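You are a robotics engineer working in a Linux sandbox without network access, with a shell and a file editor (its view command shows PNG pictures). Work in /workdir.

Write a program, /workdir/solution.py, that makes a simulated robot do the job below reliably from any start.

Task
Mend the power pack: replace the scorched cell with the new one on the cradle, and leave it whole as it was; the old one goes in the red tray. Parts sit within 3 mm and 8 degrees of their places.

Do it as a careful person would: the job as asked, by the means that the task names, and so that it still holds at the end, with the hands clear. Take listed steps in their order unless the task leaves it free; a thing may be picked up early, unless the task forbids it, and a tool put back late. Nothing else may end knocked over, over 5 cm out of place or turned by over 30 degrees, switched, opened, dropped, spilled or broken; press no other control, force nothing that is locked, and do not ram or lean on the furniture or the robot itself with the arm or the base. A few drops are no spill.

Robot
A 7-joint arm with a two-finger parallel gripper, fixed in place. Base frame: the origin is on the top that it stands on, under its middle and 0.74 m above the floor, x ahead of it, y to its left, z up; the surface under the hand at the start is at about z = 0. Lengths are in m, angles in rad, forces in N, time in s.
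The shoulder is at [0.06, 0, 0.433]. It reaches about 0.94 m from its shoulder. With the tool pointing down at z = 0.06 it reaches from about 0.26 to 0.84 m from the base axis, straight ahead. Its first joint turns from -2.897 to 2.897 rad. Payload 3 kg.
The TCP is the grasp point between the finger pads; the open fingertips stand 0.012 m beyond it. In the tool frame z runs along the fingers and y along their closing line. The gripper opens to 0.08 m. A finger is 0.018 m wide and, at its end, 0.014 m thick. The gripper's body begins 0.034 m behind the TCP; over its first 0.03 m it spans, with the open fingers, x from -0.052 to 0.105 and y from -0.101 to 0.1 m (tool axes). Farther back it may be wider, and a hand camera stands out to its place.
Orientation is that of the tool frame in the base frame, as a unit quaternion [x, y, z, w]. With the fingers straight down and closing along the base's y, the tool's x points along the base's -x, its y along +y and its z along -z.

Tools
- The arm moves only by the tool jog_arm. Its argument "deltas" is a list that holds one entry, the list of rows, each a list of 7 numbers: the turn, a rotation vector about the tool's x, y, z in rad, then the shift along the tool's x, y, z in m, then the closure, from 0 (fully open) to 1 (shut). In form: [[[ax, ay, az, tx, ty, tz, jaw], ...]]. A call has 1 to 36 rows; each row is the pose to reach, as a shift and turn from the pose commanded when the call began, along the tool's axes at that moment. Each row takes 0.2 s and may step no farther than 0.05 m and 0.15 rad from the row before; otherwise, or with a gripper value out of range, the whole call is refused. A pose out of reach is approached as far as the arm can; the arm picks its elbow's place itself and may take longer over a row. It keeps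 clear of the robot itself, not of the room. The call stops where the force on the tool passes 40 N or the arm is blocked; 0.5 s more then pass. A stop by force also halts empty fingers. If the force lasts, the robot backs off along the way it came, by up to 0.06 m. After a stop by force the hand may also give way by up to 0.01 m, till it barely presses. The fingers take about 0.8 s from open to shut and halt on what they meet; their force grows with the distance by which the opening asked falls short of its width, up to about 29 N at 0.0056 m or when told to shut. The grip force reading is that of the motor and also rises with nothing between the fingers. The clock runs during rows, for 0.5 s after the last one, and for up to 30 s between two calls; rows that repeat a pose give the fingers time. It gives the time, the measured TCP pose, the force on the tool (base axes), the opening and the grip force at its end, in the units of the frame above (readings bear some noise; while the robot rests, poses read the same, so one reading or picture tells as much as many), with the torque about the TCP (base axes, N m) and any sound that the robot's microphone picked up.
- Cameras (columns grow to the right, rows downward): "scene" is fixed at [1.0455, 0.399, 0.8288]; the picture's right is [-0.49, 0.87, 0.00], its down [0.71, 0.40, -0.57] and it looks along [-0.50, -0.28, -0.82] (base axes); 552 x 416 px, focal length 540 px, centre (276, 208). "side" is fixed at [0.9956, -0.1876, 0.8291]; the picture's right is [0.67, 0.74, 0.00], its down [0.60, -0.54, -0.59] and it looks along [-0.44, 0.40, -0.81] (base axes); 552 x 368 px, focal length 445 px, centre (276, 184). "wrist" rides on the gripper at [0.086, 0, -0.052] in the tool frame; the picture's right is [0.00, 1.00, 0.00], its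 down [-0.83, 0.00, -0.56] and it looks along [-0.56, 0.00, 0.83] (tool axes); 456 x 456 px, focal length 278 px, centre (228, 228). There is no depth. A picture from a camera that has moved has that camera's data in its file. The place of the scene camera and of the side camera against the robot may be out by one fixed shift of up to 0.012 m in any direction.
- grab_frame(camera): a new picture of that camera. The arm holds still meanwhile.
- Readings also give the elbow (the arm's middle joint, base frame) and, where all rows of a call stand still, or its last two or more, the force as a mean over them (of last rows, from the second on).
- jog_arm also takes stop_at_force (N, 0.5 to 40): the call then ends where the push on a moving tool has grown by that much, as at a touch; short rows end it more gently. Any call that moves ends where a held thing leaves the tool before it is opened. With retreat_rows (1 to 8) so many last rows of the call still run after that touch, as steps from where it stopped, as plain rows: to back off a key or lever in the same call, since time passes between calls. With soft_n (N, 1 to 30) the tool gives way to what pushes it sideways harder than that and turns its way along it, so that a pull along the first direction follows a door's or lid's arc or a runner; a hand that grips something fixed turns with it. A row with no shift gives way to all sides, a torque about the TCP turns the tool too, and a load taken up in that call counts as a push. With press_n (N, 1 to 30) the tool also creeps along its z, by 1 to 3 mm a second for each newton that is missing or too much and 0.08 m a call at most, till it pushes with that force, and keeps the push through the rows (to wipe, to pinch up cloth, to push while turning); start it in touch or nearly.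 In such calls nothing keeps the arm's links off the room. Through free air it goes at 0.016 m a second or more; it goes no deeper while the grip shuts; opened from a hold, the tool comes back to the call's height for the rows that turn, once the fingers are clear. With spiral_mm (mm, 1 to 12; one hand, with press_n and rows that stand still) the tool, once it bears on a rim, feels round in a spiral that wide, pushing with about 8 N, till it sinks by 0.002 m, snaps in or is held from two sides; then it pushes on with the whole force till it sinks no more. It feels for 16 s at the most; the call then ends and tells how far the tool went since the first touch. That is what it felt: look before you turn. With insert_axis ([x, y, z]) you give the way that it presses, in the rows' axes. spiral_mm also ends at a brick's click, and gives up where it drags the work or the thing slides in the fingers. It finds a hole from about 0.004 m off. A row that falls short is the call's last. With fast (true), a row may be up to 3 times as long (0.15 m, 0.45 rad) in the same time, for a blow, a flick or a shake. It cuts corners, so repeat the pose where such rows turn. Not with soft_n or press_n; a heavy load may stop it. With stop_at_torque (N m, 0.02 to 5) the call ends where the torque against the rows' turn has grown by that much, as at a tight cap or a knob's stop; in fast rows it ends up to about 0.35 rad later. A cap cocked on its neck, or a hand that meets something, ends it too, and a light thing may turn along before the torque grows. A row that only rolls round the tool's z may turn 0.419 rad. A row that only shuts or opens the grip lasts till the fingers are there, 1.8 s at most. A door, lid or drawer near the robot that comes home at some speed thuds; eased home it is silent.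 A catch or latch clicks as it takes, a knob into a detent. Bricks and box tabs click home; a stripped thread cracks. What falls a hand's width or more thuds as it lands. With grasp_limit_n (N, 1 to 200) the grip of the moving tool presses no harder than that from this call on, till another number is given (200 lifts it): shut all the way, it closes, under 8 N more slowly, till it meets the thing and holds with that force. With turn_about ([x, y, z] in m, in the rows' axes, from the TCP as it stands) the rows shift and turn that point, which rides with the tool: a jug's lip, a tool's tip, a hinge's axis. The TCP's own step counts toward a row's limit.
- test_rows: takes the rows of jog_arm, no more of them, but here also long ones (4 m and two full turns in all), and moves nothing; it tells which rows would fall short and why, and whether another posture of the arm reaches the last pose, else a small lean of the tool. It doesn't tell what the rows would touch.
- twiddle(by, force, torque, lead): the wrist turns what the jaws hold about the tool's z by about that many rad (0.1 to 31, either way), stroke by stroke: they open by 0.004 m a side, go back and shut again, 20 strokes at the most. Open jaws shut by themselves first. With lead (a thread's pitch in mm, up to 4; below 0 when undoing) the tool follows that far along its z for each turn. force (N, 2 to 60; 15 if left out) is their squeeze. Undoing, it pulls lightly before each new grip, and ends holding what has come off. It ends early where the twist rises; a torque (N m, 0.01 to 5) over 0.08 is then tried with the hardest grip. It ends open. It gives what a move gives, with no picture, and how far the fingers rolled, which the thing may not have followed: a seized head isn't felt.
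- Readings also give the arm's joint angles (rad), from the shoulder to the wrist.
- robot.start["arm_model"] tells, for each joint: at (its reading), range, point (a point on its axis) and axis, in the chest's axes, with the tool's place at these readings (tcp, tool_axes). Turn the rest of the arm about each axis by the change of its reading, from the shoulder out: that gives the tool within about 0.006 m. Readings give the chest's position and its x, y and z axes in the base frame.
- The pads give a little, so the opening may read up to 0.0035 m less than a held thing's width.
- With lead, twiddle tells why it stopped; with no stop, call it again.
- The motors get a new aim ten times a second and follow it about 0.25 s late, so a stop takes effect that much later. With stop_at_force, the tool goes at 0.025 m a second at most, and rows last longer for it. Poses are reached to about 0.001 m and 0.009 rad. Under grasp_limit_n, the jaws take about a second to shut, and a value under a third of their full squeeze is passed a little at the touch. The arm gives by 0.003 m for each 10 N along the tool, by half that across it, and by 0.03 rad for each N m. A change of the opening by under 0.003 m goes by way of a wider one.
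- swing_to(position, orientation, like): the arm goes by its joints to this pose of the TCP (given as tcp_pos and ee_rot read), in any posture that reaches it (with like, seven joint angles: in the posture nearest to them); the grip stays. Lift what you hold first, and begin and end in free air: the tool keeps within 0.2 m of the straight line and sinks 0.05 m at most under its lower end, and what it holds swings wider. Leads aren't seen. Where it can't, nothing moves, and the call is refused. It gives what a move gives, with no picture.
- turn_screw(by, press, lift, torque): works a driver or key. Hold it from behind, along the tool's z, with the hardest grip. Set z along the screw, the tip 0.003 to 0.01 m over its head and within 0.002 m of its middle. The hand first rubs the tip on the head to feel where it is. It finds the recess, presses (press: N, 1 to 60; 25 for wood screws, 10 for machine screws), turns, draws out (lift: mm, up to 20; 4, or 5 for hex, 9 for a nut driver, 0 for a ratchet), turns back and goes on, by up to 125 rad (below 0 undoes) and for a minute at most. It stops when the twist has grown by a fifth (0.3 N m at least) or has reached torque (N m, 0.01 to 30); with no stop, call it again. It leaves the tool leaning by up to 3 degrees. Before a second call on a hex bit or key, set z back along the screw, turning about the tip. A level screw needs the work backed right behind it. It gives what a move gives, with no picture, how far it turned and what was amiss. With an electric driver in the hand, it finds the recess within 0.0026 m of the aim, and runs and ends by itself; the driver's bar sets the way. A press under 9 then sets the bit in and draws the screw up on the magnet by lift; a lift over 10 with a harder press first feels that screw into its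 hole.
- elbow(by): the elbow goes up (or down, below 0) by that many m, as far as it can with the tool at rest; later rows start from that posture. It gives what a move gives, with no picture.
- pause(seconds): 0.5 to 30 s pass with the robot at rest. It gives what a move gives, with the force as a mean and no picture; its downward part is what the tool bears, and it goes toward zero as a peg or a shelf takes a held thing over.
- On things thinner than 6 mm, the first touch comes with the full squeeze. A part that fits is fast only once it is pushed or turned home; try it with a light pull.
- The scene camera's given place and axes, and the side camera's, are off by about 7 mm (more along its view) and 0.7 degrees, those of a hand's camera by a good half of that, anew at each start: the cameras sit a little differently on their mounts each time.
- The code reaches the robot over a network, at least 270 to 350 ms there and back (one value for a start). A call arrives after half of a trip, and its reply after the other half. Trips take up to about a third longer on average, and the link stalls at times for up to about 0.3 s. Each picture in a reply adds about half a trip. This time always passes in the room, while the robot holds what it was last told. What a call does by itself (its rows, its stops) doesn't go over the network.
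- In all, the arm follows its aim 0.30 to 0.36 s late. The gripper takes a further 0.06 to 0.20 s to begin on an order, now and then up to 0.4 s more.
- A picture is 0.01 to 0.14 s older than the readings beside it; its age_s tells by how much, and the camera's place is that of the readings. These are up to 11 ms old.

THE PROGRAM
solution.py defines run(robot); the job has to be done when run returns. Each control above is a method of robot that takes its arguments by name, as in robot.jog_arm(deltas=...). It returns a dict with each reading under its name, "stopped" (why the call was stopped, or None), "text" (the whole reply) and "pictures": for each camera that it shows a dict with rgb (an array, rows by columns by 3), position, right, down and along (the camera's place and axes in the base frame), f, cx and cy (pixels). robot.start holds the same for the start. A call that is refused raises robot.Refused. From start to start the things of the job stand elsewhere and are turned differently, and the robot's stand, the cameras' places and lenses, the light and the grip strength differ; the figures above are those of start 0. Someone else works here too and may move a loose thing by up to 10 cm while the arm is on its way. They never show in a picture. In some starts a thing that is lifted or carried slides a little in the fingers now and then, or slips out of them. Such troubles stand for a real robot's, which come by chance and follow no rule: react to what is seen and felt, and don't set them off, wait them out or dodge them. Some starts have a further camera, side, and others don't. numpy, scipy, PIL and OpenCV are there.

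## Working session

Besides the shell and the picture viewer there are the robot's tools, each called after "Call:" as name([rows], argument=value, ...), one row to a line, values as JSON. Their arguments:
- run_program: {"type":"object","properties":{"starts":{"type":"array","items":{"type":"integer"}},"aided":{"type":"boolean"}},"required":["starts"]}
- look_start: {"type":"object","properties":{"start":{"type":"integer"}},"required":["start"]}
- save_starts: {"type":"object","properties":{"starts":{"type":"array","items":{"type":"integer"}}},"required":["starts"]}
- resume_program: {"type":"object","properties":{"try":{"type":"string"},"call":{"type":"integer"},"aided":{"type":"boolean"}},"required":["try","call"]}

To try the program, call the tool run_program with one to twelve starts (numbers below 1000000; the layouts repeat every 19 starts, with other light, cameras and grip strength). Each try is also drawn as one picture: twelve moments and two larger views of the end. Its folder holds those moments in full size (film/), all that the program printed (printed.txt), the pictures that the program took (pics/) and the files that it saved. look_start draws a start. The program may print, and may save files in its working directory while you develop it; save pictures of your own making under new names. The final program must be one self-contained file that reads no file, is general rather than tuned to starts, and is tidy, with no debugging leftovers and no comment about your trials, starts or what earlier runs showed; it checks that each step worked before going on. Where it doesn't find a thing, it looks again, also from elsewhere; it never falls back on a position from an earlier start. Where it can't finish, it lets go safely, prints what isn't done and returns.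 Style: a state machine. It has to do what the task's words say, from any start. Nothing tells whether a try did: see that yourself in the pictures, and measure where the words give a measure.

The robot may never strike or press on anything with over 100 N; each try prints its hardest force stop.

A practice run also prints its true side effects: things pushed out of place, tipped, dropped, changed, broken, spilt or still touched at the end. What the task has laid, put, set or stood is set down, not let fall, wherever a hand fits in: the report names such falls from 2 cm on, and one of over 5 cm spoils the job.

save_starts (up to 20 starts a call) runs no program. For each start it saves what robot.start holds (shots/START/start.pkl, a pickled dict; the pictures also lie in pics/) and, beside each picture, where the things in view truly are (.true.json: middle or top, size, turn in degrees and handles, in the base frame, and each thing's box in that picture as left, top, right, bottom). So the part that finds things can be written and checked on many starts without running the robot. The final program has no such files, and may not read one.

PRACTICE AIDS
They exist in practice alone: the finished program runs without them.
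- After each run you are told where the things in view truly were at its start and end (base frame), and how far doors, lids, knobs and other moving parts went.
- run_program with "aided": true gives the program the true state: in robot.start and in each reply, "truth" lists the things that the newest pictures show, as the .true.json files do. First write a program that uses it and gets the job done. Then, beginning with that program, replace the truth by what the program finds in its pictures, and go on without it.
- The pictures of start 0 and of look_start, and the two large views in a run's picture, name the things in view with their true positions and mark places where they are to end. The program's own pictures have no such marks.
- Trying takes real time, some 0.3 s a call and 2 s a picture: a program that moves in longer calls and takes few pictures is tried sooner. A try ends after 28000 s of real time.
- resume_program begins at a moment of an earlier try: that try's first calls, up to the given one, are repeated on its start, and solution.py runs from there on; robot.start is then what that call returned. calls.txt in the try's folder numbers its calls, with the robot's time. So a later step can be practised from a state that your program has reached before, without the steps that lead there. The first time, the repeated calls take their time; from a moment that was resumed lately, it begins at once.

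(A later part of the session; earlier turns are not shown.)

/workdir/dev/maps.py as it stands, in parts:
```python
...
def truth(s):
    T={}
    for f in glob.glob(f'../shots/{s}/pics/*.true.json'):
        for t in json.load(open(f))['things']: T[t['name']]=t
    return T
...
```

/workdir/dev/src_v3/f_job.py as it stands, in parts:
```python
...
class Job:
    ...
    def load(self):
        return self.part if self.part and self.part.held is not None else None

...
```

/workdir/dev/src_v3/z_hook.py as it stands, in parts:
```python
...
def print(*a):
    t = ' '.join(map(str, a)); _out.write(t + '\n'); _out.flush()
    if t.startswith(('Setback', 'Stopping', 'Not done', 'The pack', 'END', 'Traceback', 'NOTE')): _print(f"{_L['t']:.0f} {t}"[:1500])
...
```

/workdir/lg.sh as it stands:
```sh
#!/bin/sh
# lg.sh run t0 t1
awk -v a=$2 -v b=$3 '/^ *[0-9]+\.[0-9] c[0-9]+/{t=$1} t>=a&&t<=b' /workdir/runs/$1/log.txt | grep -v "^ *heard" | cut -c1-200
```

```bash
cd /workdir; head -c 2500 runs/033_start52/log.txt; echo; head -5 runs/033_start52/calls.txt | cut -c1-600; echo ------; ./lg.sh 033_start59 205 262
```

```text
   0.0 c0 survey  
      q jog_arm [0.26, 1.02, 2.0, 2.5, -0.92, 1.36, -3.47] elbow [0.28, 0.14, 0.63]
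      q jog_arm [0.56, 1.72, 2.04, 2.39, -1.25, 2.02, -3.64] elbow [0.29, 0.23, 0.42]
      SHORT  [-0.1176, 0.3668, 0.3913] [0.56, 1.72, 2.04, 2.39, -1.25, 2.02, -3.64] time: 4.1 tcp_pos: [-0.1176, 0.3668, 0.3913] ee_rot: [-0.179, 0.983, -0.034, 0.001] ft_force: [-0.1, 0.7, -0.4] moment: [-0.04, 0.0, 0.03] width: 0.0799 gripper_force: 0.0 joint angles: [0.565, 1.723, 2.039, 2.389, -1.253, 2.023, -3.641] elbow: [0.29
Setback: the arm did not get through.
   4.1 c2 recover  
   4.1 c2 survey  
      q jog_arm [0.56, 1.72, 2.04, 2.39, -1.25, 2.02, -3.64] elbow [0.29, 0.23, 0.42]
      q jog_arm [0.57, 1.72, 2.04, 2.39, -1.25, 2.02, -3.65] elbow [0.29, 0.23, 0.42]
      SHORT  [-0.1176, 0.3668, 0.3921] [0.57, 1.72, 2.04, 2.39, -1.25, 2.02, -3.65] time: 7.0 tcp_pos: [-0.1176, 0.3668, 0.3921] ee_rot: [-0.183, 0.982, -0.034, 0.002] ft_force: [0.9, -0.3, 0.2] moment: [-0.01, 0.04, -0.01] width: 0.0799 gripper_force: 0.1 joint angles: [0.567, 1.721, 2.042, 2.388, -1.251, 2.025, -3.649] elbow: [0.2
Setback: the arm did not get through.
   7.0 c4 recover  
   7.0 c4 survey  
      q jog_arm [0.56, 1.72, 2.04, 2.39, -1.25, 2.02, -3.65] elbow [0.29, 0.23, 0.42]
      q jog_arm [0.56, 1.72, 2.04, 2.39, -1.25, 2.02, -3.65] elbow [0.29, 0.23, 0.42]
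      SHORT  [-0.1184, 0.3658, 0.3911] [0.56, 1.72, 2.04, 2.39, -1.25, 2.02, -3.65] time: 9.8 tcp_pos: [-0.1184, 0.3658, 0.3911] ee_rot: [-0.183, 0.982, -0.034, 0.002] ft_force: [0.0, 0.5, 0.1] moment: [0.0, -0.05, -0.05] width: 0.0799 gripper_force: 0.0 joint angles: [0.565, 1.721, 2.039, 2.393, -1.251, 2.023, -3.646] elbow: [0.287
Setback: the arm did not get through.
   9.8 c6 recover  
   9.8 c6 survey  
      q jog_arm [0.57, 1.72, 2.04, 2.39, -1.25, 2.02, -3.65] elbow [0.29, 0.23, 0.42]
      q jog_arm [0.57, 1.72, 2.04, 2.39, -1.25, 2.02, -3.65] elbow [0.29, 0.23, 0.42]
      SHORT  [-0.1182, 0.3656, 0.392] [0.57, 1.72, 2.04, 2.39, -1.25, 2.02, -3.65] time: 12.7 tcp_pos: [-0.1182, 0.3656, 0.392] ee_rot: [-0.183, 0.982, -0.034, 0.002] ft_force: [0.0, -0.5, -1.0] moment: [0.01, -0.02, 0.0] width: 0.0799 gripper_force: 0.0 joint angles: [0.567, 1.719, 2.04, 2.391, -1.25, 2.023, -3.646] elbow: [0.2875
Setback: the arm did not get through.
  12.7 c8 recover  
  12.7 c8 survey  
      q jog_arm [0.57, 1.72, 2.04, 2.39, -1.25, 2.02, -3.65] elbow [0.29, 0.23, 0.42]
      q jog_arm [0.57, 1.71, 2.04, 2.39, -1.24, 2.03, -3.64] e
1 2.2 s jog_arm
2 4.1 s jog_arm
3 5.8 s jog_arm
4 7.0 s jog_arm
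5 8.7 s jog_arm
------
 212.3 c113 locate new cell seat
      test_rows short row 4, 5 (row 4: the arm would meet the robot's body; short by 0.005 m and 0.0 rad; no clear posture reaches the last pose from here; it does with the tool turned by [-0.244, 0.0
      test_rows short row 5 (row 5: the arm would meet the robot's body; short by 0.006 m and 0.0 rad; no clear posture reaches the last pose from here; it does with the tool turned by [-0.244, 0.07, 
      test_rows short row 4, 5 (row 4: the arm would meet the robot's body; short by 0.004 m and 0.0 rad; no clear posture reaches the last pose from here; it does with the tool turned by [-0.122, 0.2
      test_rows short row 4, 5 (row 4: the arm would meet the robot's body; short by 0.033 m and 0.052 rad; no clear posture reaches the last pose from here; it does with the tool turned by [-0.122, 0
      test_rows short row 4, 5 (row 4: the arm would meet the robot's body; short by 0.006 m and 0.017 rad; no clear posture reaches the last pose from here; it does with the tool turned by [-0.122, 0
      test_rows short row 4, 5 (row 4: the arm would meet the robot's body; short by 0.021 m and 0.035 rad; no clear posture reaches the last pose from here; it does with the tool turned by [-0.244, 0
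      test_rows short row 4, 5 (row 4: the arm would meet the robot's body; short by 0.017 m and 0.035 rad; no clear posture reaches the last pose from here; it does with the tool turned by [-0.122, 0
      test_rows short row 4, 5 (row 4: the arm would meet the robot's body; short by 0.022 m and 0.035 rad; no clear posture reaches the last pose from here; it does with the tool turned by [-0.122, 0
      test_rows short row 4, 5 (row 4: the arm would meet the robot's body; short by 0.008 m and 0.017 rad; no clear posture reaches the last pose from here; it does with the tool turned by [-0.122, 0
      test_rows short None
      fit#34 0.94 moved[0.2 -0.1 0.0 0.0 0.0 -1.5] (205.8 -76.8 9.4 | -0 -0 -2648) true-est[0.0 -0.3 -0.6 yaw -0.3 tilt 0]
 224.1 c116 grasp new cell seat
      test_rows short row 2, 3 (row 2: the arm would meet the robot's body; short by 0.003 m and 0.0 rad; no clear posture reaches the last pose from here; it does with the tool turned by [-0.244, 0.0
      test_rows short row 3 (row 3: the arm would meet the robot's body; short by 0.025 m and 0.0 rad; no clear posture reaches the last pose from here; it does with the tool turned by [-0.244, 0.07, 
      test_rows short row 3 (row 3: the arm would meet the robot's body; short by 0.027 m and 0.0 rad; no clear posture reaches the last pose from here; it does with the tool turned by [-0.122, 0.227,
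      test_rows short row 2, 3 (row 2: the arm would meet the robot's body; short by 0.036 m and 0.0 rad; no clear posture reaches the last pose from here; it does with the tool turned by [-0.122, 0.2
      test_rows short row 2, 3 (row 2: the arm would meet the robot's body; short by 0.006 m and 0.0 rad; no clear posture reaches the last pose from here; it does with the tool turned by [-0.122, 0.2
      test_rows short row 2, 3 (row 2: the arm would meet the robot's body; short by 0.021 m and 0.0 rad; no clear posture reaches the last pose from here; it does with the tool turned by [-0.244, 0.0
      test_rows short row 2, 3 (row 2: the arm would meet the robot's body; short by 0.016 m and 0.0 rad; no clear posture reaches the last pose from here; it does with the tool turned by [-0.122, 0.2
      test_rows short row 2, 3 (row 2: the arm would meet the robot's body; short by 0.031 m and 0.0 rad; no clear posture reaches the last pose from here; it does with the tool turned by [-0.122, 0.2
      test_rows short row 2, 3 (row 2: the arm would meet the robot's body; short by 0.008 m and 0.0 rad; no clear posture reaches the last pose from here; it does with the tool turned by [-0.122, 0.2
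      test_rows short None
      q jog_arm [-0.16, 0.63, 0.09, 2.75, -1.92, 0.18, 0.57] elbow [0.31, -0.03, 0.64]
      q jog_arm [-0.19, 0.73, 0.13, 2.68, -2.01, 0.22, 0.66] elbow [0.33, -0.04, 0.62]
      q jog_arm [-0.19, 0.73, 0.12, 2.68, -1.99, 0.21, 0.64] elbow [0.33, -0.04, 0.61]
      held 14.5 -0.0 -10.6 231.7 -1.0 3133.0 w 0.0171
 236.0 c119 lift new cell seat
      q jog_arm [-0.15, 0.64, 0.09, 2.74, -1.9, 0.18, 0.56] elbow [0.31, -0.03, 0.63]
      fit#35 0.96 moved[-0.1 -0.1 0.4 0.0 -2.5 2.6] (205.4 -78.8 31.5 | 53 -207 -2641) true-est[-0.9 0.3 -1.7 yaw -0.2 tilt 3]
 237.6 c121 carry new cell seat
Setback: the new cell needs a better grip.
 237.6 c121 recover new cell aside
 237.6 c121 lift new cell aside
      q jog_arm [-0.15, 0.64, 0.09, 2.74, -1.9, 0.18, 0.56] elbow [0.31, -0.03, 0.63]
      fit#36 0.96 moved[-0.0 0.0 0.0 0.0 0.2 0.9] (205.4 -78.8 31.5 | 53 -207 -2640) true-est[-0.8 0.3 -1.7 yaw -0.3 tilt 3]
 239.5 c123 carry new cell aside
      q jog_arm [1.53, 0.22, -1.29, 2.72, -2.85, -0.57, 1.82] elbow [0.14, 0.09, 0.74]
      SHORT (191.3 -84.9 39.0 | 2922 752 274) [0.2445, 0.0582, 0.2258] [1.53, 0.22, -1.29, 2.72, -2.85, -0.57, 1.82] time: 244.0 tcp_pos: [0.2445, 0.0582, 0.2258] ee_rot: [-0.598, 0.796, 0.014, -0.096
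      q jog_arm [1.62, 0.18, -1.34, 2.71, -2.87, -0.57, 1.9] elbow [0.14, 0.08, 0.74]
      SHORT (185.3 -83.4 225.6 | 2936 756 254) [0.2471, 0.0686, 0.2302] [1.62, 0.18, -1.34, 2.71, -2.87, -0.57, 1.9] time: 245.2 tcp_pos: [0.2471, 0.0686, 0.2302] ee_rot: [-0.592, 0.802, 0.013, -0.083
Setback: it found no way there; nothing moved.
 245.2 c125 recover new cell aside
 245.2 c125 lift new cell aside
      q jog_arm [1.53, 0.2, -1.25, 2.67, -2.86, -0.57, 1.9] elbow [0.14, 0.09, 0.74]
      SHORT (176.1 -89.0 230.0 | 2956 734 219) [0.2626, 0.0748, 0.23] [1.53, 0.2, -1.25, 2.67, -2.86, -0.57, 1.9] time: 246.9 tcp_pos: [0.2626, 0.0748, 0.23] ee_rot: [-0.592, 0.802, 0.009, -0.075] ft_
Setback: the arm did not get through.
 246.9 c126 recover new cell aside
 246.9 c126 lift new cell aside
      q jog_arm [1.38, 0.21, -1.1, 2.62, -2.86, -0.57, 1.9] elbow [0.15, 0.09, 0.74]
      SHORT (160.8 -82.4 229.8 | 2971 738 202) [0.2806, 0.0816, 0.2286] [1.38, 0.21, -1.1, 2.62, -2.86, -0.57, 1.9] time: 248.3 tcp_pos: [0.2806, 0.0816, 0.2286] ee_rot: [-0.593, 0.803, 0.006, -0.065]
Setback: the arm did not get through.
 248.3 c127 recover new cell aside
 248.3 c127 lift new cell aside
      q jog_arm [1.35, 0.22, -1.08, 2.6, -2.83, -0.57, 1.87] elbow [0.15, 0.09, 0.73]
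      SHORT (143.2 -74.5 228.4 | 2985 742 178) [0.2902, 0.0847, 0.2285] [1.35, 0.22, -1.08, 2.6, -2.83, -0.57, 1.87] time: 249.5 tcp_pos: [0.2902, 0.0847, 0.2285] ee_rot: [-0.593, 0.803, 0.006, -0.058
Setback: the arm did not get through.
 249.5 c128 recover new cell aside
 249.5 c128 lift new cell aside
      q jog_arm [1.18, 0.23, -0.9, 2.54, -2.86, -0.57, 1.92] elbow [0.17, 0.09, 0.73]
      SHORT (134.3 -69.9 228.3 | 2991 744 158) [0.3113, 0.0914, 0.2271] [1.18, 0.23, -0.9, 2.54, -2.86, -0.57, 1.92] time: 250.9 tcp_pos: [0.3113, 0.0914, 0.2271] ee_rot: [-0.593, 0.804, 0.001, -0.051
      fit#37 0.94 moved[0.1 0.1 -0.1 -0.0 -1.9 -0.3] (128.7 -53.4 218.0 | -73 -105 -2654) true-est[0.1 -0.2 -1.2 yaw 0.4 tilt 10]
 250.9 c130 carry new cell aside
      q jog_arm [1.19, 0.23, -0.91, 2.54, -2.87, -0.57, 1.92] elbow [0.17, 0.08, 0.73]
      SHORT (114.6 -59.7 226.9 | 3006 745 145) [0.3109, 0.0914, 0.2287] [1.19, 0.23, -0.91, 2.54, -2.87, -0.57, 1.92] time: 252.7 tcp_pos: [0.3109, 0.0914, 0.2287] ee_rot: [-0.593, 0.804, 0.001, -0.05
      q jog_arm [1.23, 0.21, -0.93, 2.54, -2.88, -0.57, 1.96] elbow [0.16, 0.09, 0.73]
      SHORT (114.9 -60.0 228.5 | 3007 746 142) [0.3094, 0.0967, 0.2309] [1.23, 0.21, -0.93, 2.54, -2.88, -0.57, 1.96] time: 253.8 tcp_pos: [0.3094, 0.0967, 0.2309] ee_rot: [-0.589, 0.807, 0.0, -0.044]
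Setback: it found no way there; nothing moved.
 253.8 c132 recover new cell aside
 253.8 c132 lift new cell aside
      q jog_arm [1.2, 0.24, -0.91, 2.51, -2.84, -0.57, 1.92] elbow [0.17, 0.09, 0.73]
      fit#38 0.94 moved[-0.0 -0.0 0.0 0.0 0.5 -0.4] (112.1 -50.1 221.1 | -111 -80 -2667) true-est[-0.3 -0.3 -1.3 yaw 0.1 tilt 11]
 255.6 c134 carry new cell aside
      q jog_arm [1.2, 0.24, -0.91, 2.51, -2.84, -0.57, 1.92] elbow [0.17, 0.09, 0.73]
      SHORT (98.4 -58.1 230.7 | 3022 731 118) [0.3248, 0.1007, 0.2308] [1.2, 0.24, -0.91, 2.51, -2.84, -0.57, 1.92] time: 257.3 tcp_pos: [0.3248, 0.1007, 0.2308] ee_rot: [-0.588, 0.808, -0.002, -0.033
      q jog_arm [1.22, 0.23, -0.92, 2.5, -2.84, -0.58, 1.95] elbow [0.16, 0.09, 0.73]
      SHORT (98.5 -56.8 230.6 | 3032 731 98) [0.3238, 0.1056, 0.2331] [1.22, 0.23, -0.92, 2.5, -2.84, -0.58, 1.95] time: 258.5 tcp_pos: [0.3238, 0.1056, 0.2331] ee_rot: [-0.583, 0.811, -0.001, -0.033]
Setback: it found no way there; nothing moved.
 258.5 c136 recover new cell aside
 258.5 c136 lift new cell aside
      q jog_arm [1.21, 0.24, -0.91, 2.5, -2.83, -0.57, 1.93] elbow [0.17, 0.09, 0.73]
      fit#39 0.94 moved[-0.0 0.0 0.0 0.0 0.7 -0.7] (105.5 -52.3 222.3 | -121 -74 -2675) true-est[0.4 0.1 -1.6 yaw -0.4 tilt 12]
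 260.2 c138 carry new cell aside
      q jog_arm [1.21, 0.24, -0.91, 2.5, -2.83, -0.58, 1.94] elbow [0.17, 0.09, 0.73]
      SHORT (91.3 -58.9 232.6 | 3035 714 94) [0.3282, 0.1071, 0.2331] [1.21, 0.24, -0.91, 2.5, -2.83, -0.58, 1.94] time: 262.0 tcp_pos: [0.3282, 0.1071, 0.2331] ee_rot: [-0.584, 0.811, -0.002, -0.03] 
      q jog_arm [1.24, 0.22, -0.93, 2.5, -2.85, -0.57, 1.98] elbow [0.16, 0.09, 0.73]
      SHORT (91.5 -58.9 232.9 | 3038 717 89) [0.3266, 0.1108, 0.2362] [1.24, 0.22, -0.93, 2.5, -2.85, -0.57, 1.98] time: 263.2 tcp_pos: [0.3266, 0.1108, 0.2362] ee_rot: [-0.58, 0.815, -0.004, -0.023] 
Setback: it found no way there; nothing moved.
```

```bash
cd /workdir; ./lg.sh 033_start54 95 135; echo ...; ./lg.sh 033_start54 270 345
```

```text
  98.3 c50 locate clip aside
      test_rows short row 3 (row 3: the arm would meet the robot's body; short by 0.003 m and 0.0 rad; another posture of the arm reaches the last pose)
      test_rows short None
      fit#16 0.84 moved[-0.9 -0.1 0.0 0.0 0.0 -2.0] (105.6 -0.1 26.5 | 0 0 -2) true-est[0.6 -0.2 0.5 yaw 0.2 tilt 0]
 103.1 c52 grasp clip aside
      test_rows short None
      held 0.4 -0.0 -7.6 0.0 1.8 0.0 w 0.0283
 111.1 c55 lift clip aside
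      fit#17 0.89 moved[-0.5 0.4 0.7 0.3 -18.9 0.2] (105.1 0.6 53.3 | 0 -18 -4) true-est[1.1 -0.9 -0.3 yaw 0.2 tilt 0]
 114.1 c58 carry clip aside
 118.4 c59 set_down clip aside
      fit#18 0.56 moved[0.4 0.1 0.1 -0.8 7.5 -0.3] (71.2 -140.3 31.1 | -3 9 1) true-est[0.5 -0.8 -1.1 yaw -0.0 tilt 1]
      touch 3 at 0.6 -0.4 12.9 from goal
 125.7 c64 locate retainer aside
      fit#19 0.84 moved[0.2 0.3 0.0 0.0 0.0 -0.1] (0.2 0.3 31.5 | 0 0 -0) true-est[-0.1 -0.7 1.5 yaw 0.1 tilt 0]
 128.7 c66 grasp retainer aside
      held -0.2 -0.0 -8.3 -0.0 0.8 -0.0 w 0.0233
...
 271.8 c140 verify retainer seat
      fit#41 0.91 moved[0.1 0.7 1.4 0.0 4.6 -2.5] (0.1 0.7 32.9 | 0 5 -3) true-est[-0.7 -0.4 0.1 yaw 0.2 tilt 0]
      fit#41 0.83 moved[-0.5 -0.1 0.8 0.0 0.0 -0.3] (-0.4 0.6 41.8 | 0 0 -3) true-est[-0.2 -0.3 -8.8 yaw 0.2 tilt 0]
 274.5 c142 locate clip seat
      fit#42 0.72 moved[0.5 0.5 0.0 0.0 0.0 0.8] (71.1 -139.9 11.5 | 0 0 5) true-est[-0.1 -0.4 -0.5 yaw -0.2 tilt 0]
 278.5 c144 grasp clip seat
      held -0.2 -0.0 -7.9 -0.0 1.5 0.0 w 0.0285
 286.5 c147 lift clip seat
      fit#43 0.60 moved[-0.4 0.5 1.0 -0.5 -22.7 0.1] (70.3 -140.0 32.6 | 4 -22 1) true-est[0.6 -0.3 -0.6 yaw 0.0 tilt 0]
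 289.3 c150 carry clip seat
      test_rows short row 2 (row 2: the arm would meet the robot's body; short by 0.006 m and 0.0 rad; no clear posture reaches the last pose from here; it does with the tool turned by [-0.192, -0.192
Setback: the clip needs a better grip.
 289.3 c150 recover clip aside
 289.3 c150 lift clip aside
      fit#44 0.59 moved[-0.3 -0.0 -0.2 -0.3 3.8 0.0] (70.2 -139.8 32.0 | 3 -18 1) true-est[0.8 -0.5 -1.0 yaw -0.0 tilt 0]
 293.2 c153 carry clip aside
 296.1 c154 set_down clip aside
      fit#45 0.61 moved[0.4 0.1 0.2 -0.3 -2.2 0.1] (50.5 -140.3 30.9 | -4 -2 1) true-est[0.6 0.0 -0.9 yaw -0.0 tilt 1]
      touch 3 at -0.4 0.3 13.2 from goal
 303.2 c159 locate clip seat
      fit#46 0.73 moved[0.6 -0.0 0.0 0.0 0.0 -1.3] (50.3 -139.7 11.5 | 0 0 0) true-est[0.2 0.1 -0.5 yaw 0.0 tilt 0]
 306.0 c161 grasp clip seat
      held 0.3 -0.0 -7.6 -0.0 -0.3 0.0 w 0.0283
 313.8 c164 lift clip seat
      fit#47 0.60 moved[-1.1 0.4 0.4 -0.1 -17.3 0.3] (49.2 -139.3 32.4 | 3 -16 -5) true-est[1.2 -0.3 -0.4 yaw 0.3 tilt 0]
 316.7 c167 carry clip seat
      test_rows short row 2 (row 2: the arm would meet the robot's body; short by 0.006 m and 0.0 rad; no clear posture reaches the last pose from here; it does with the tool turned by [-0.192, -0.192
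Setback: the clip needs a better grip.
 316.7 c167 recover clip aside
 316.7 c167 lift clip aside
      fit#48 0.60 moved[0.3 0.1 0.2 -0.1 -3.2 0.3] (49.3 -139.4 32.3 | 3 -20 -4) true-est[0.4 -0.9 -0.3 yaw 0.3 tilt 0]
 320.5 c170 carry clip aside
 323.4 c171 set_down clip aside
      fit#49 0.61 moved[0.1 0.0 0.0 -0.1 0.9 0.3] (49.7 -140.1 31.5 | -3 -0 5) true-est[0.7 -0.9 -0.5 yaw 0.8 tilt 1]
      touch 3 at -0.0 0.1 12.9 from goal
 330.9 c176 locate clip seat
      fit#50 0.73 moved[0.7 -0.1 0.0 0.0 0.0 9.0] (50.6 -140.0 11.5 | 0 0 14) true-est[0.5 -0.3 -0.5 yaw -0.7 tilt 0]
 333.6 c178 grasp clip seat
      held -0.1 -0.0 -8.2 -0.0 -2.9 0.0 w 0.0284
 341.1 c181 lift clip seat
      fit#51 0.59 moved[-0.5 0.5 0.7 -1.1 -18.0 -0.4] (49.9 -138.9 32.6 | 2 -18 12) true-est[0.5 -0.7 -0.6 yaw -0.6 tilt 0]
 344.1 c184 carry clip seat
      test_rows short row 2 (row 2: the arm would meet the robot's body; short by 0.008 m and 0.0 rad; no clear posture reaches the last pose from here; it does with the tool turned by [-0.192, -0.192
Setback: the clip needs a better grip.
 344.1 c184 recover clip aside
 344.1 c184 lift clip aside
      fit#52 0.57 moved[-0.1 -0.0 -0.0 -0.9 1.2 -0.4] (50.7 -139.8 32.0 | 2 -17 11) true-est[0.5 -0.6 -1.0 yaw 0.4 tilt 0]
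```

View /workdir/runs/033_start59/film.png

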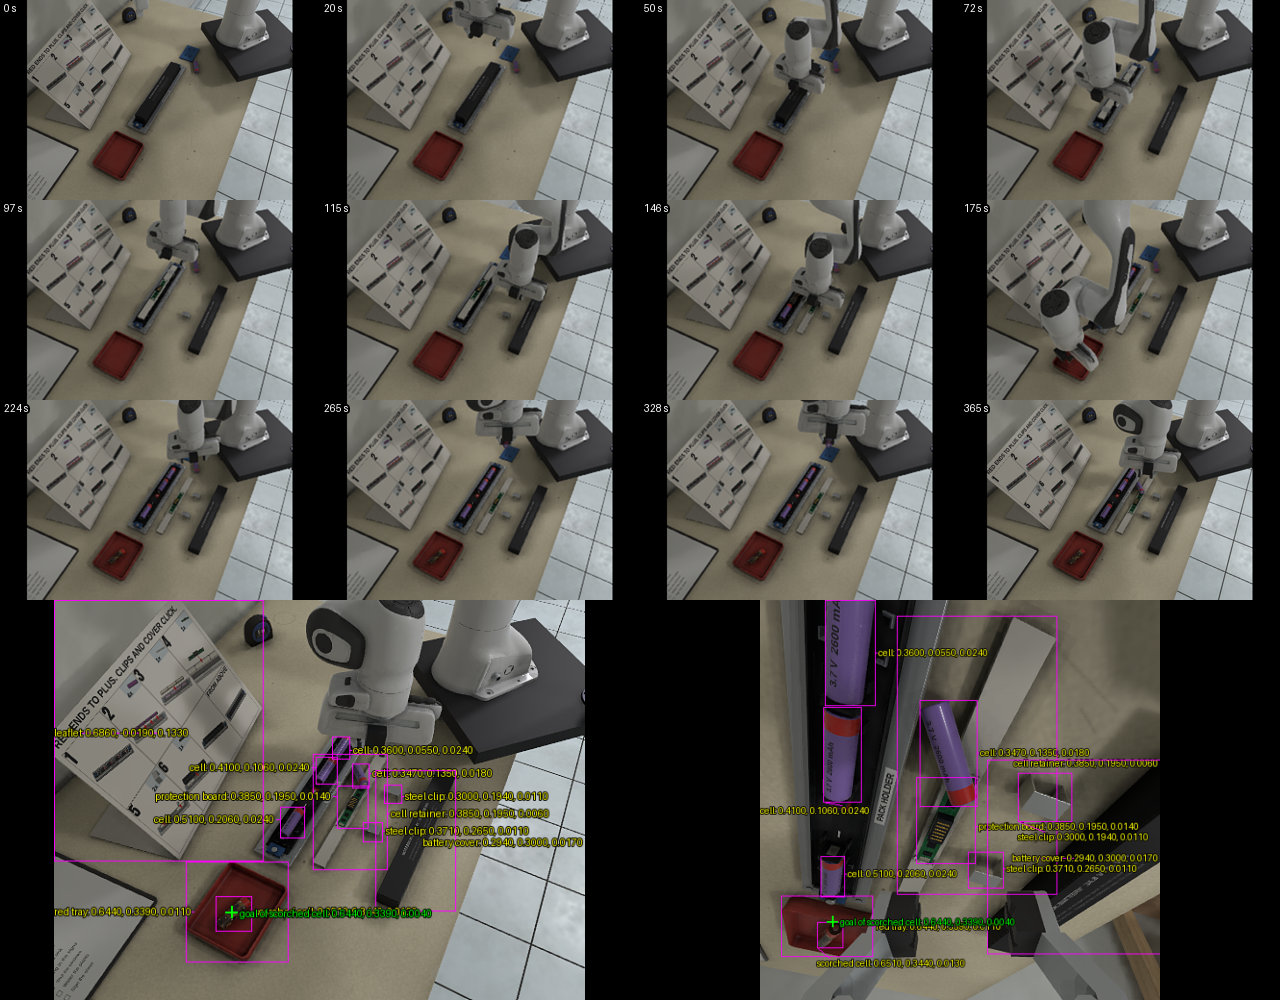

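```bash
cd /workdir; python3 - <<'E'
import pickle,glob,numpy as np
for s in range(38):
    d=pickle.load(open(f'shots/{s}/start.pkl','rb'))
    print(s,d['tcp_pos'],d['ee_rot'],d['joint angles'])
import pprint
pprint.pprint(pickle.load(open('shots/0/start.pkl','rb'))['arm_model'],width=200)
print(pickle.load(open('shots/0/start.pkl','rb')).keys())
E
```

```text
0 [0.479, 0.2892, 0.3197] [0.0, 1.0, 0.0, 0.0] [0.6, 0.04, 0.003, 2.334, 0.0, 0.768, 0.604]
1 [0.4567, -0.1634, 0.3512] [0.0, 1.0, 0.001, 0.0] [0.161, -0.284, -0.555, 2.56, -0.199, 0.836, -0.241]
2 [0.4339, 0.1393, 0.2571] [0.0, 1.0, 0.0, 0.0] [0.33, -0.106, 0.028, 2.728, 0.005, 0.52, 0.353]
3 [0.485, -0.0009, 0.2801] [0.0, 1.0, 0.0, 0.0] [0.133, -0.101, -0.138, 2.635, -0.024, 0.606, 0.016]
4 [0.4817, 0.2635, 0.303] [0.0, 1.0, 0.0, 0.0] [0.552, 0.038, 0.005, 2.386, 0.0, 0.716, 0.559]
5 [0.4822, 0.0547, 0.287] [0.0, 1.0, 0.0, 0.0] [0.082, -0.117, 0.047, 2.63, 0.009, 0.627, 0.122]
6 [0.2404, 0.3963, 0.3219] [0.0, 1.0, 0.0, 0.0] [1.127, -0.168, 0.016, 2.574, 0.003, 0.735, 1.141]
7 [0.0799, 0.4453, 0.281] [-0.001, 1.0, 0.0, -0.001] [1.353, -0.049, 0.175, 2.569, 0.017, 0.62, 1.511]
8 [0.4279, 0.2337, 0.3408] [0.0, 1.0, 0.0, 0.0] [0.534, -0.204, 0.033, 2.555, 0.009, 0.791, 0.559]
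9 [0.4566, -0.0537, 0.3075] [0.0, 1.0, 0.0, 0.0] [0.133, -0.248, -0.279, 2.695, -0.106, 0.689, -0.056]
10 [0.4516, 0.1451, 0.3108] [0.0, 1.0, 0.0, 0.0] [0.321, -0.195, 0.035, 2.639, 0.01, 0.698, 0.347]
11 [0.2196, 0.4326, 0.2551] [0.0, 1.0, 0.0, 0.0] [1.213, 0.054, 0.005, 2.529, 0.0, 0.559, 1.218]
12 [0.5446, -0.0999, 0.2487] [0.0, 1.0, 0.0, 0.0] [-0.374, 0.152, 0.168, 2.417, -0.045, 0.574, -0.169]
13 [0.4049, 0.3163, 0.2931] [0.0, 1.0, 0.0, 0.0] [0.737, -0.016, 0.007, 2.489, 0.0, 0.668, 0.742]
14 [0.0409, 0.4306, 0.3107] [0.0, 1.0, 0.0, 0.0] [0.986, -0.192, 0.642, 2.594, 0.176, 0.71, 1.485]
15 [0.4807, 0.0654, 0.3187] [0.0, 1.0, 0.0, 0.0] [0.113, -0.188, 0.042, 2.608, 0.012, 0.723, 0.147]
16 [0.031, 0.3784, 0.2789] [0.0, 1.0, 0.0, 0.0] [1.08, -0.269, 0.614, 2.772, 0.272, 0.607, 1.452]
17 [0.3387, 0.297, 0.3025] [0.0, 1.0, 0.0, 0.0] [0.782, -0.206, 0.038, 2.677, 0.012, 0.67, 0.808]
18 [0.4176, 0.3236, 0.2925] [0.0, 1.0, 0.0, 0.0] [0.728, 0.021, 0.007, 2.442, 0.0, 0.677, 0.737]
19 [0.3489, 0.3838, 0.3007] [0.0, 1.0, 0.0, 0.0] [0.925, 0.0, 0.0, 2.443, 0.0, 0.698, 0.925]
20 [0.3985, 0.3559, 0.2891] [0.0, 1.0, 0.0, 0.0] [0.796, 0.052, 0.014, 2.414, -0.002, 0.675, 0.81]
21 [0.1935, 0.4329, 0.2857] [0.0, 1.0, 0.0, 0.0] [1.246, -0.04, 0.024, 2.543, 0.002, 0.639, 1.271]
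22 [0.1773, 0.364, 0.3437] [0.0, 1.0, 0.0, 0.0] [1.237, -0.377, 0.023, 2.714, 0.012, 0.806, 1.251]
23 [0.463, 0.1453, 0.2888] [0.0, 1.0, 0.0, 0.0] [0.298, -0.113, 0.049, 2.62, 0.009, 0.634, 0.34]
24 [0.4851, 0.0032, 0.2952] [0.0, 1.0, 0.0, 0.0] [0.059, -0.138, -0.052, 2.627, -0.012, 0.653, 0.017]
25 [0.487, -0.1838, 0.2783] [0.0, 1.0, 0.0, 0.0] [-0.398, 0.009, -0.009, 2.508, 0.0, 0.627, -0.407]
26 [0.1837, 0.4001, 0.274] [0.0, 1.0, 0.0, 0.0] [1.23, -0.103, 0.04, 2.66, 0.009, 0.585, 1.264]
27 [0.1716, 0.3864, 0.2734] [0.0, 1.0, 0.0, 0.0] [1.278, -0.145, 0.014, 2.71, 0.003, 0.574, 1.286]
28 [0.4694, -0.105, 0.2598] [0.0, 1.0, 0.0, 0.0] [-0.243, -0.052, -0.007, 2.651, -0.002, 0.543, -0.25]
29 [0.3365, 0.3496, 0.2834] [0.0, 1.0, 0.0, 0.0] [0.864, -0.052, 0.038, 2.567, 0.003, 0.627, 0.899]
30 [0.1605, 0.4156, 0.3428] [0.0, 1.0, 0.0, 0.0] [1.304, -0.232, 0.03, 2.578, 0.01, 0.796, 1.326]
31 [0.4795, 0.0706, 0.3554] [0.0, 1.0, 0.0, 0.0] [0.134, -0.262, 0.033, 2.571, 0.012, 0.833, 0.159]
32 [0.0318, 0.3787, 0.3278] [0.0, 1.0, 0.0, 0.0] [1.164, -0.396, 0.51, 2.731, 0.271, 0.78, 1.445]
33 [-0.0067, 0.4979, 0.3115] [0.0, 1.0, 0.001, -0.001] [1.717, 0.037, -0.014, 2.363, 0.002, 0.74, 1.702]
34 [0.5117, 0.1013, 0.3345] [0.0, 1.0, 0.0, 0.0] [0.178, -0.115, 0.044, 2.475, 0.007, 0.78, 0.216]
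35 [-0.0426, 0.401, 0.2605] [0.0, 1.0, 0.0, 0.0] [1.136, -0.099, 0.705, 2.677, 0.124, 0.543, 1.731]
36 [0.3655, 0.3662, 0.3312] [0.0, 1.0, 0.0, 0.0] [0.834, -0.068, 0.042, 2.431, 0.003, 0.778, 0.873]
37 [0.3514, 0.4054, 0.3335] [0.0, 1.0, 0.0, 0.0] [0.937, -0.01, 0.01, 2.356, 0.0, 0.796, 0.948]
{'at': [0.5997, 0.04014, 0.00436, 2.33263, -0.00035, 0.76882, 0.60423],
 'axis': [[0.0, 0.0, 1.0], [-0.5644, 0.8255, 0.0], [0.0331, 0.0227, 0.9992], [-0.568, 0.823, 0.0002], [0.5721, 0.395, -0.7188], [-0.5682, 0.8229, 0.0], [0.0, 0.0, -1.0]],
 'point': [[0.06, 0.0, 0.0], [0.06, 0.0, 0.0], [0.0705, 0.0072, 0.3158], [0.1383, 0.054, 0.3125], [0.4068, 0.2393, 0.0938], [0.4068, 0.2393, 0.0938], [0.4792, 0.2893, -0.0132]],
 'range': [[-2.86234, 2.86234], [-1.72788, 1.72788], [-2.86234, 2.86234], [0.10472, 3.03687], [-2.86234, 2.86234], [-0.57596, 3.12414], [-3.64774, 2.07694]],
 'slides': [False, False, False, False, False, False, False],
 'tcp': [0.4792, 0.2893, -0.1132],
 'tool_axes': [[-1.0, 0.0, 0.0], [0.0, 1.0, 0.0], [0.0, 0.0, -1.0]]}
dict_keys(['stopped', 'text', 'time', 'tcp_pos', 'ee_rot', 'ft_force', 'moment', 'width', 'gripper_force', 'joint angles', 'elbow', 'chest position', 'chest axes', 'pictures', 'arm_model'])
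```

Call:
save_starts(starts=[52,59,54,62,63,64,65,66,67,68,69,70,71,72,73,74,75,76,77,78])

```text
shots/52: start.pkl, pics/000_scene.true.json, pics/000_wrist.true.json, pics/000_side.true.json
shots/59: start.pkl, pics/000_scene.true.json, pics/000_wrist.true.json, pics/000_side.true.json
shots/54: start.pkl, pics/000_scene.true.json, pics/000_wrist.true.json, pics/000_side.true.json
shots/62: start.pkl, pics/000_scene.true.json, pics/000_wrist.true.json, pics/000_side.true.json
shots/63: start.pkl, pics/000_scene.true.json, pics/000_wrist.true.json, pics/000_side.true.json
shots/64: start.pkl, pics/000_scene.true.json, pics/000_wrist.true.json, pics/000_side.true.json
shots/65: start.pkl, pics/000_scene.true.json, pics/000_wrist.true.json, pics/000_side.true.json
shots/66: start.pkl, pics/000_scene.true.json, pics/000_wrist.true.json, pics/000_side.true.json
shots/67: start.pkl, pics/000_scene.true.json, pics/000_wrist.true.json, pics/000_side.true.json
shots/68: start.pkl, pics/000_scene.true.json, pics/000_wrist.true.json, pics/000_side.true.json
shots/69: start.pkl, pics/000_scene.true.json, pics/000_wrist.true.json, pics/000_side.true.json
shots/70: start.pkl, pics/000_scene.true.json, pics/000_wrist.true.json, pics/000_side.true.json
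shots/71: start.pkl, pics/000_scene.true.json, pics/000_wrist.true.json, pics/000_side.true.json
shots/72: start.pkl, pics/000_scene.true.json, pics/000_wrist.true.json, pics/000_side.true.json
shots/73: start.pkl, pics/000_scene.true.json, pics/000_wrist.true.json, pics/000_side.true.json
shots/74: start.pkl, pics/000_scene.true.json, pics/000_wrist.true.json, pics/000_side.true.json
shots/75: start.pkl, pics/000_scene.true.json, pics/000_wrist.true.json, pics/000_side.true.json
shots/76: start.pkl, pics/000_scene.true.json, pics/000_wrist.true.json, pics/000_side.true.json
shots/77: start.pkl, pics/000_scene.true.json, pics/000_wrist.true.json, pics/000_side.true.json
shots/78: start.pkl, pics/000_scene.true.json, pics/000_wrist.true.json, pics/000_side.true.json
```

```bash
cd /workdir; python3 - <<'E'
import pickle,glob,numpy as np
for s in [52,54,59]+list(range(62,79)):
    d=pickle.load(open(f'shots/{s}/start.pkl','rb'))
    print(s,d['tcp_pos'],d['ee_rot'],d['joint angles'], d['chest position'], d['arm_model']['point'][0], d['arm_model']['range'][6])
E
cat dev/maps.py | head -30; cat runs/033_start52/calls.txt | wc -l; ls runs/033_start52
```

```text
52 [-0.144, 0.3539, 0.253] [0.0, 1.0, 0.0, 0.0] [0.396, 0.972, 1.602, 2.592, -1.204, 1.086, -3.375] [-0.0, 0.0, 0.4328] [0.06, 0.0, 0.0] [-3.64774, 2.07694]
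54 [0.5181, 0.2117, 0.3256] [0.0, 1.0, 0.0, 0.0] [0.433, 0.017, 0.0, 2.344, 0.0, 0.78, 0.433] [-0.0001, -0.0001, 0.433] [0.06, 0.0, 0.0] [-3.64774, 2.07694]
59 [0.4697, 0.0127, 0.3424] [0.0, 1.0, 0.0, 0.0] [0.021, -0.286, 0.01, 2.632, 0.003, 0.796, 0.028] [0.0001, -0.0, 0.433] [0.06, 0.0, 0.0] [-3.64774, 2.07694]
62 [0.3447, 0.4189, 0.2963] [0.0, 1.0, 0.0, 0.0] [0.969, 0.077, 0.005, 2.358, 0.0, 0.707, 0.974] [-0.0001, -0.0001, 0.4332] [0.06, 0.0, 0.0] [-3.64774, 2.07694]
63 [0.3047, 0.3935, 0.2545] [0.0, 1.0, 0.0, 0.0] [0.993, 0.063, 0.023, 2.52, -0.002, 0.559, 1.016] [0.0001, 0.0, 0.4329] [0.06, 0.0, 0.0] [-3.64774, 2.07694]
64 [-0.0609, 0.3947, 0.3223] [0.0, 1.0, 0.0, 0.0] [1.23, -0.293, 0.658, 2.639, 0.262, 0.754, 1.674] [-0.0, -0.0001, 0.4332] [0.06, 0.0, 0.0] [-3.64774, 2.07694]
65 [0.4882, 0.1141, 0.3034] [0.0, 1.0, 0.0, 0.0] [0.215, -0.106, 0.047, 2.564, 0.009, 0.684, 0.255] [0.0001, 0.0001, 0.4331] [0.06, 0.0, 0.0] [-3.64774, 2.07694]
66 [0.4737, -0.1059, 0.3081] [0.0, 1.0, 0.0, 0.0] [0.384, -0.201, -0.651, 2.609, -0.188, 0.702, -0.112] [-0.0, -0.0, 0.4332] [0.06, 0.0, 0.0] [-3.64774, 2.07694]
67 [0.4759, 0.0943, 0.3135] [0.0, 1.0, 0.0, 0.0] [0.182, -0.175, 0.042, 2.609, 0.012, 0.709, 0.215] [0.0, -0.0, 0.4331] [0.06, 0.0, 0.0] [-3.64774, 2.07694]
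68 [0.4471, -0.0665, 0.3267] [0.0, 1.0, 0.0, 0.0] [-0.058, -0.309, -0.117, 2.7, -0.052, 0.749, -0.131] [-0.0, 0.0001, 0.4331] [0.06, 0.0, 0.0] [-3.64774, 2.07694]
69 [0.3389, 0.3473, 0.3547] [0.0, 1.0, 0.0, 0.0] [0.859, -0.201, 0.035, 2.51, 0.009, 0.833, 0.888] [-0.0001, -0.0, 0.433] [0.06, 0.0, 0.0] [-3.64774, 2.07694]
70 [0.3453, 0.3703, 0.2963] [0.0, 1.0, 0.0, 0.0] [0.894, -0.024, 0.021, 2.491, 0.0, 0.677, 0.915] [-0.0002, -0.0001, 0.4331] [0.06, 0.0, 0.0] [-3.64774, 2.07694]
71 [0.0604, 0.387, 0.2773] [0.0, 1.0, 0.0, 0.0] [1.143, -0.22, 0.456, 2.754, 0.173, 0.592, 1.445] [-0.0001, 0.0001, 0.4331] [0.06, 0.0, 0.0] [-3.64774, 2.07694]
72 [0.2119, 0.4094, 0.3136] [0.0, 1.0, 0.0, 0.0] [1.154, -0.147, 0.063, 2.576, 0.014, 0.712, 1.204] [0.0001, -0.0001, 0.433] [0.06, 0.0, 0.0] [-3.64774, 2.07694]
73 [0.4911, 0.2345, 0.3411] [0.0, 1.0, 0.0, 0.0] [0.466, -0.047, 0.031, 2.377, 0.002, 0.812, 0.497] [0.0, 0.0001, 0.4329] [0.06, 0.0, 0.0] [-3.64774, 2.07694]
74 [0.4735, 0.106, 0.2791] [0.0, 1.0, 0.0, 0.0] [0.201, -0.094, 0.051, 2.63, 0.009, 0.604, 0.244] [-0.0002, 0.0001, 0.4329] [0.06, 0.0, 0.0] [-3.64774, 2.07694]
75 [0.1116, 0.3763, 0.288] [0.0, 1.0, 0.0, 0.0] [1.337, -0.251, 0.106, 2.772, 0.045, 0.62, 1.403] [-0.0001, -0.0001, 0.433] [0.06, 0.0, 0.0] [-3.64774, 2.07694]
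76 [0.6314, -0.229, 0.2689] [0.0, 1.0, 0.0, 0.0] [-0.351, 0.401, -0.031, 1.962, 0.017, 0.778, -0.393] [0.0, 0.0001, 0.4329] [0.06, 0.0, 0.0] [-3.64774, 2.07694]
77 [0.4437, 0.0551, 0.3122] [0.0, 1.0, 0.0, 0.0] [0.091, -0.29, 0.056, 2.73, 0.024, 0.702, 0.126] [0.0001, 0.0, 0.4332] [0.06, 0.0, 0.0] [-3.64774, 2.07694]
78 [0.4763, -0.0927, 0.2872] [0.0, 1.0, 0.0, 0.0] [0.412, -0.141, -0.648, 2.625, -0.145, 0.634, -0.113] [-0.0001, 0.0, 0.4331] [0.06, 0.0, 0.0] [-3.64774, 2.07694]
import pickle,json,cv2,numpy as np,math,glob
def truth(s):
    T={}
    for f in glob.glob(f'../shots/{s}/pics/*.true.json'):
        for t in json.load(open(f))['things']: T[t['name']]=t
    return T
if __name__=='__main__':
  ims=[]
  for s in range(19):
    d=pickle.load(open(f'../shots/{s}/start.pkl','rb')); T=truth(s)
    c=np.array(T['battery cover']['centre'][:2]); a=math.radians(T['battery cover']['yaw']); ex=np.array([math.cos(a),math.sin(a)]); ey=np.array([-ex[1],ex[0]])
    loc=lambda p:np.round([(np.array(p[:2])-c)@ex,(np.array(p[:2])-c)@ey],3)
    print(s,'base',loc([0.06,0]),'cell',loc(T['cell']['centre']),(T['cell']['yaw']-T['battery cover']['yaw'])%360,'r',round(np.hypot(T['cell']['centre'][0]-0.06,T['cell']['centre'][1]),3),'leaf',(loc(T['leaflet']['centre']),(T['leaflet']['yaw']-T['battery cover']['yaw']+180)%360-180) if 'leaflet' in T else None,'cradle',loc(T['cradle']['centre']) if 'cradle' in T else None)
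    u,v=np.meshgrid(np.arange(-0.45,0.55,0.0028),np.arange(0.4,-0.5,-0.0028))
    P=np.dstack([c[0]+u*ex[0]+v*ey[0],c[1]+u*ex[1]+v*ey[1],0*u])
    p=d['pictures']['side' if s in(7,11) else 'scene']; q=P-p['position']; z=q@p['along']
    im=cv2.remap(p['rgb'][:,:,::-1],(q@p['right']/z*p['f']+p['cx']).astype('f4'),(q@p['down']/z*p['f']+p['cy']).astype('f4'),1)
    im=(255*(im/255.)**0.7).astype('u1')
    cv2.putText(im,str(s),(5,25),0,0.9,(0,255,255),2); ims.append(im)
  ims.append(ims[0]*0)
  cv2.imwrite('../pics/a.png',np.vstack([np.hstack(ims[i*5:i*5+5]) for i in range(4)]))
52
calls.txt
film
film.png
log.pkl
log.txt
pics
printed.txt
solution.py
```

View /workdir/runs/033_start52/film.png

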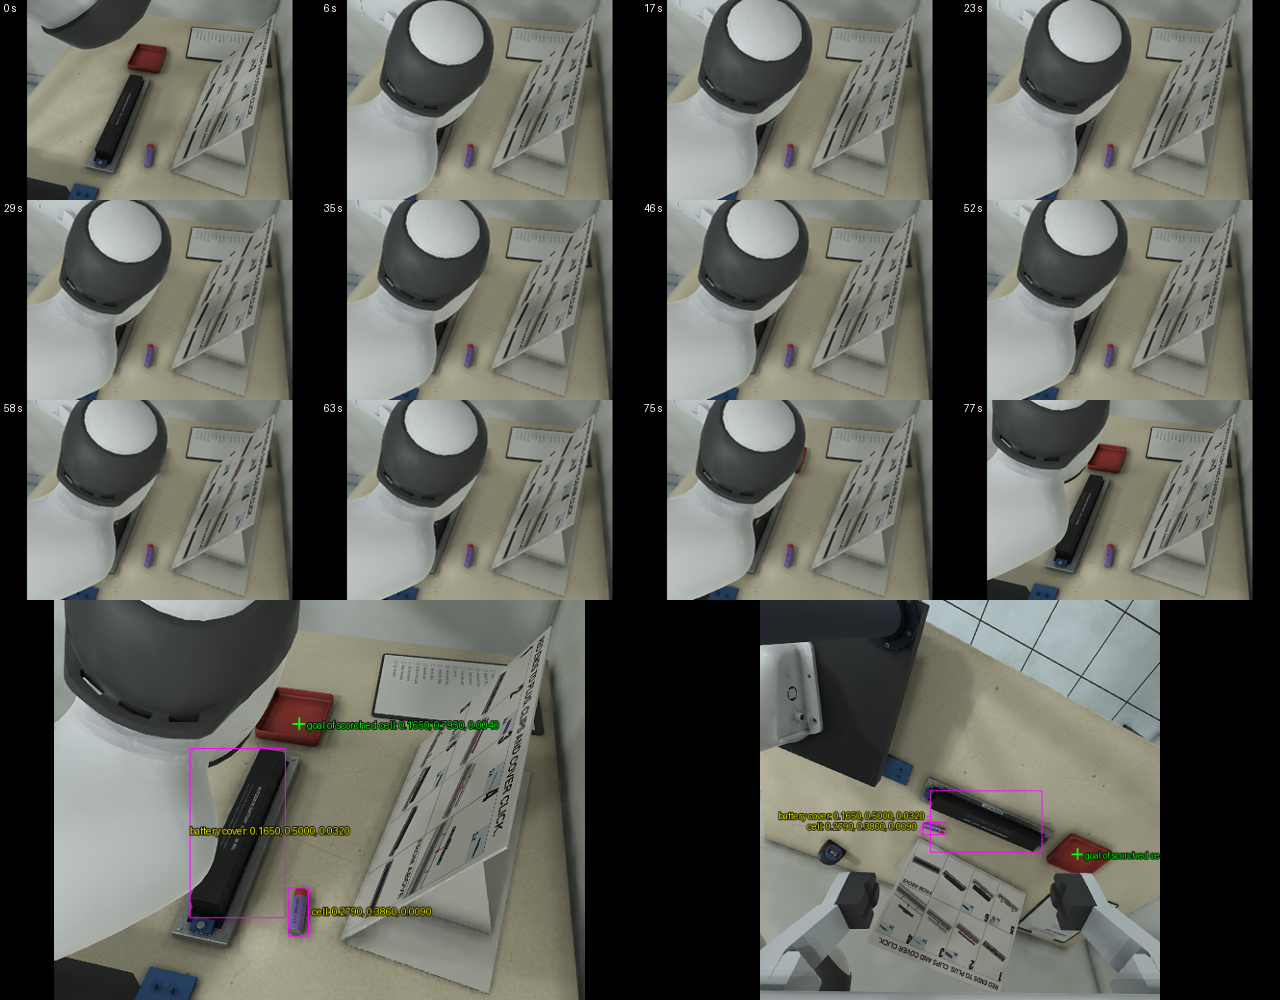

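```bash
cd /workdir/dev; python3 - <<'E'
from maps import *
import os
rows=[]
for s in sorted(map(int,os.listdir('../shots'))):
    T=truth(s)
    if 'cell' not in T or 'battery cover' not in T: print(s,'missing',list(T)); continue
    c=np.array(T['battery cover']['centre'][:2]); a=math.radians(T['battery cover']['yaw']); ex=np.array([math.cos(a),math.sin(a)]); ey=np.array([-ex[1],ex[0]])
    p=np.array(T['cell']['centre']); d=p[:2]-(0.06,0)
    rows.append((round(np.hypot(*d),3),s,p.tolist(),round((T['cell']['yaw']-math.degrees(math.atan2(d[1],d[0]))+90)%180-90),np.round([(p[:2]-c)@ex,(p[:2]-c)@ey],3).tolist(),c.tolist(),T['battery cover']['yaw']))
for r in sorted(rows)[:22]: print(r)
print(len(rows), max(rows))
import collections
print(collections.Counter((tuple(r[5]),r[6]) for r in rows))
E
cd ..; grep -c "^      q " runs/0{22,23,33}_start*/log.txt | grep -v ":0"; grep -c "SHORT" runs/0{22,23,33}_start*/log.txt | grep -v ":0"
```

```text
(np.float64(0.179), 2, [0.235, 0.039, 0.009], 60, [0.206, -0.076], [0.435, 0.131], -135.0)
(np.float64(0.179), 21, [0.235, 0.039, 0.009], 60, [0.206, -0.076], [0.435, 0.131], -135.0)
(np.float64(0.179), 59, [0.235, 0.039, 0.009], 60, [0.206, -0.076], [0.435, 0.131], -135.0)
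(np.float64(0.179), 78, [0.235, 0.039, 0.009], 60, [0.206, -0.076], [0.435, 0.131], -135.0)
(np.float64(0.224), 15, [0.233, 0.142, 0.009], -68, [0.185, -0.151], [0.47, 0.166], -135.0)
(np.float64(0.224), 34, [0.233, 0.142, 0.009], -68, [0.185, -0.151], [0.47, 0.166], -135.0)
(np.float64(0.224), 72, [0.233, 0.142, 0.009], -68, [0.185, -0.151], [0.47, 0.166], -135.0)
(np.float64(0.237), 1, [0.294, -0.036, 0.009], -57, [0.206, 0.171], [0.5, 0.135], 180.0)
(np.float64(0.237), 20, [0.294, -0.036, 0.009], -57, [0.206, 0.171], [0.5, 0.135], 180.0)
(np.float64(0.237), 77, [0.294, -0.036, 0.009], -57, [0.206, 0.171], [0.5, 0.135], 180.0)
(np.float64(0.254), 5, [0.273, -0.139, 0.013], 5, [0.305, 0.076], [0.435, 0.131], -135.0)
(np.float64(0.254), 24, [0.273, -0.139, 0.013], 5, [0.305, 0.076], [0.435, 0.131], -135.0)
(np.float64(0.254), 62, [0.273, -0.139, 0.013], 5, [0.305, 0.076], [0.435, 0.131], -135.0)
(np.float64(0.265), 0, [0.318, -0.06, 0.009], -59, [0.182, 0.195], [0.5, 0.135], 180.0)
(np.float64(0.265), 19, [0.318, -0.06, 0.009], -59, [0.182, 0.195], [0.5, 0.135], 180.0)
(np.float64(0.265), 76, [0.318, -0.06, 0.009], -59, [0.182, 0.195], [0.5, 0.135], 180.0)
(np.float64(0.31), 9, [0.293, 0.204, 0.009], 86, [0.098, -0.152], [0.47, 0.166], -135.0)
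(np.float64(0.31), 28, [0.293, 0.204, 0.009], 86, [0.098, -0.152], [0.47, 0.166], -135.0)
(np.float64(0.31), 66, [0.293, 0.204, 0.009], 86, [0.098, -0.152], [0.47, 0.166], -135.0)
(np.float64(0.327), 3, [0.251, 0.265, 0.009], 86, [0.135, -0.226], [0.506, 0.201], -135.0)
(np.float64(0.327), 22, [0.251, 0.265, 0.009], 86, [0.135, -0.226], [0.506, 0.201], -135.0)
(np.float64(0.334), 6, [0.256, 0.27, 0.009], 66, [0.128, -0.226], [0.506, 0.201], -135.0)
58 (np.float64(0.526), 69, [0.461, 0.341, 0.009], 74, [-0.117, -0.13], [0.47, 0.166], -135.0)
Counter({((0.47, 0.166), -135.0): 14, ((0.5, 0.135), 180.0): 9, ((0.435, 0.131), -135.0): 7, ((0.329, 0.378), -135.0): 6, ((0.506, 0.201), -135.0): 4, ((0.165, 0.5), -90.0): 4, ((0.258, 0.378), -135.0): 4, ((0.115, 0.45), -90.0): 3, ((0.435, 0.272), -135.0): 3, ((0.435, 0.202), -135.0): 2, ((0.435, 0.201), -135.0): 1, ((0.506, 0.202), -135.0): 1})
runs/022_start0/log.txt:5
runs/022_start18/log.txt:16
runs/022_start25/log.txt:185
runs/022_start32/log.txt:110
runs/022_start5/log.txt:215
runs/023_start18/log.txt:2
runs/023_start25/log.txt:12
runs/023_start38/log.txt:8
runs/023_start41/log.txt:16
runs/023_start44/log.txt:7
runs/033_start50/log.txt:59
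runs/033_start51/log.txt:35
runs/033_start52/log.txt:52
runs/033_start57/log.txt:3
runs/033_start59/log.txt:77
runs/023_start25/log.txt:7
runs/023_start41/log.txt:4
runs/023_start44/log.txt:7
runs/033_start50/log.txt:2
runs/033_start52/log.txt:25
runs/033_start59/log.txt:48
```

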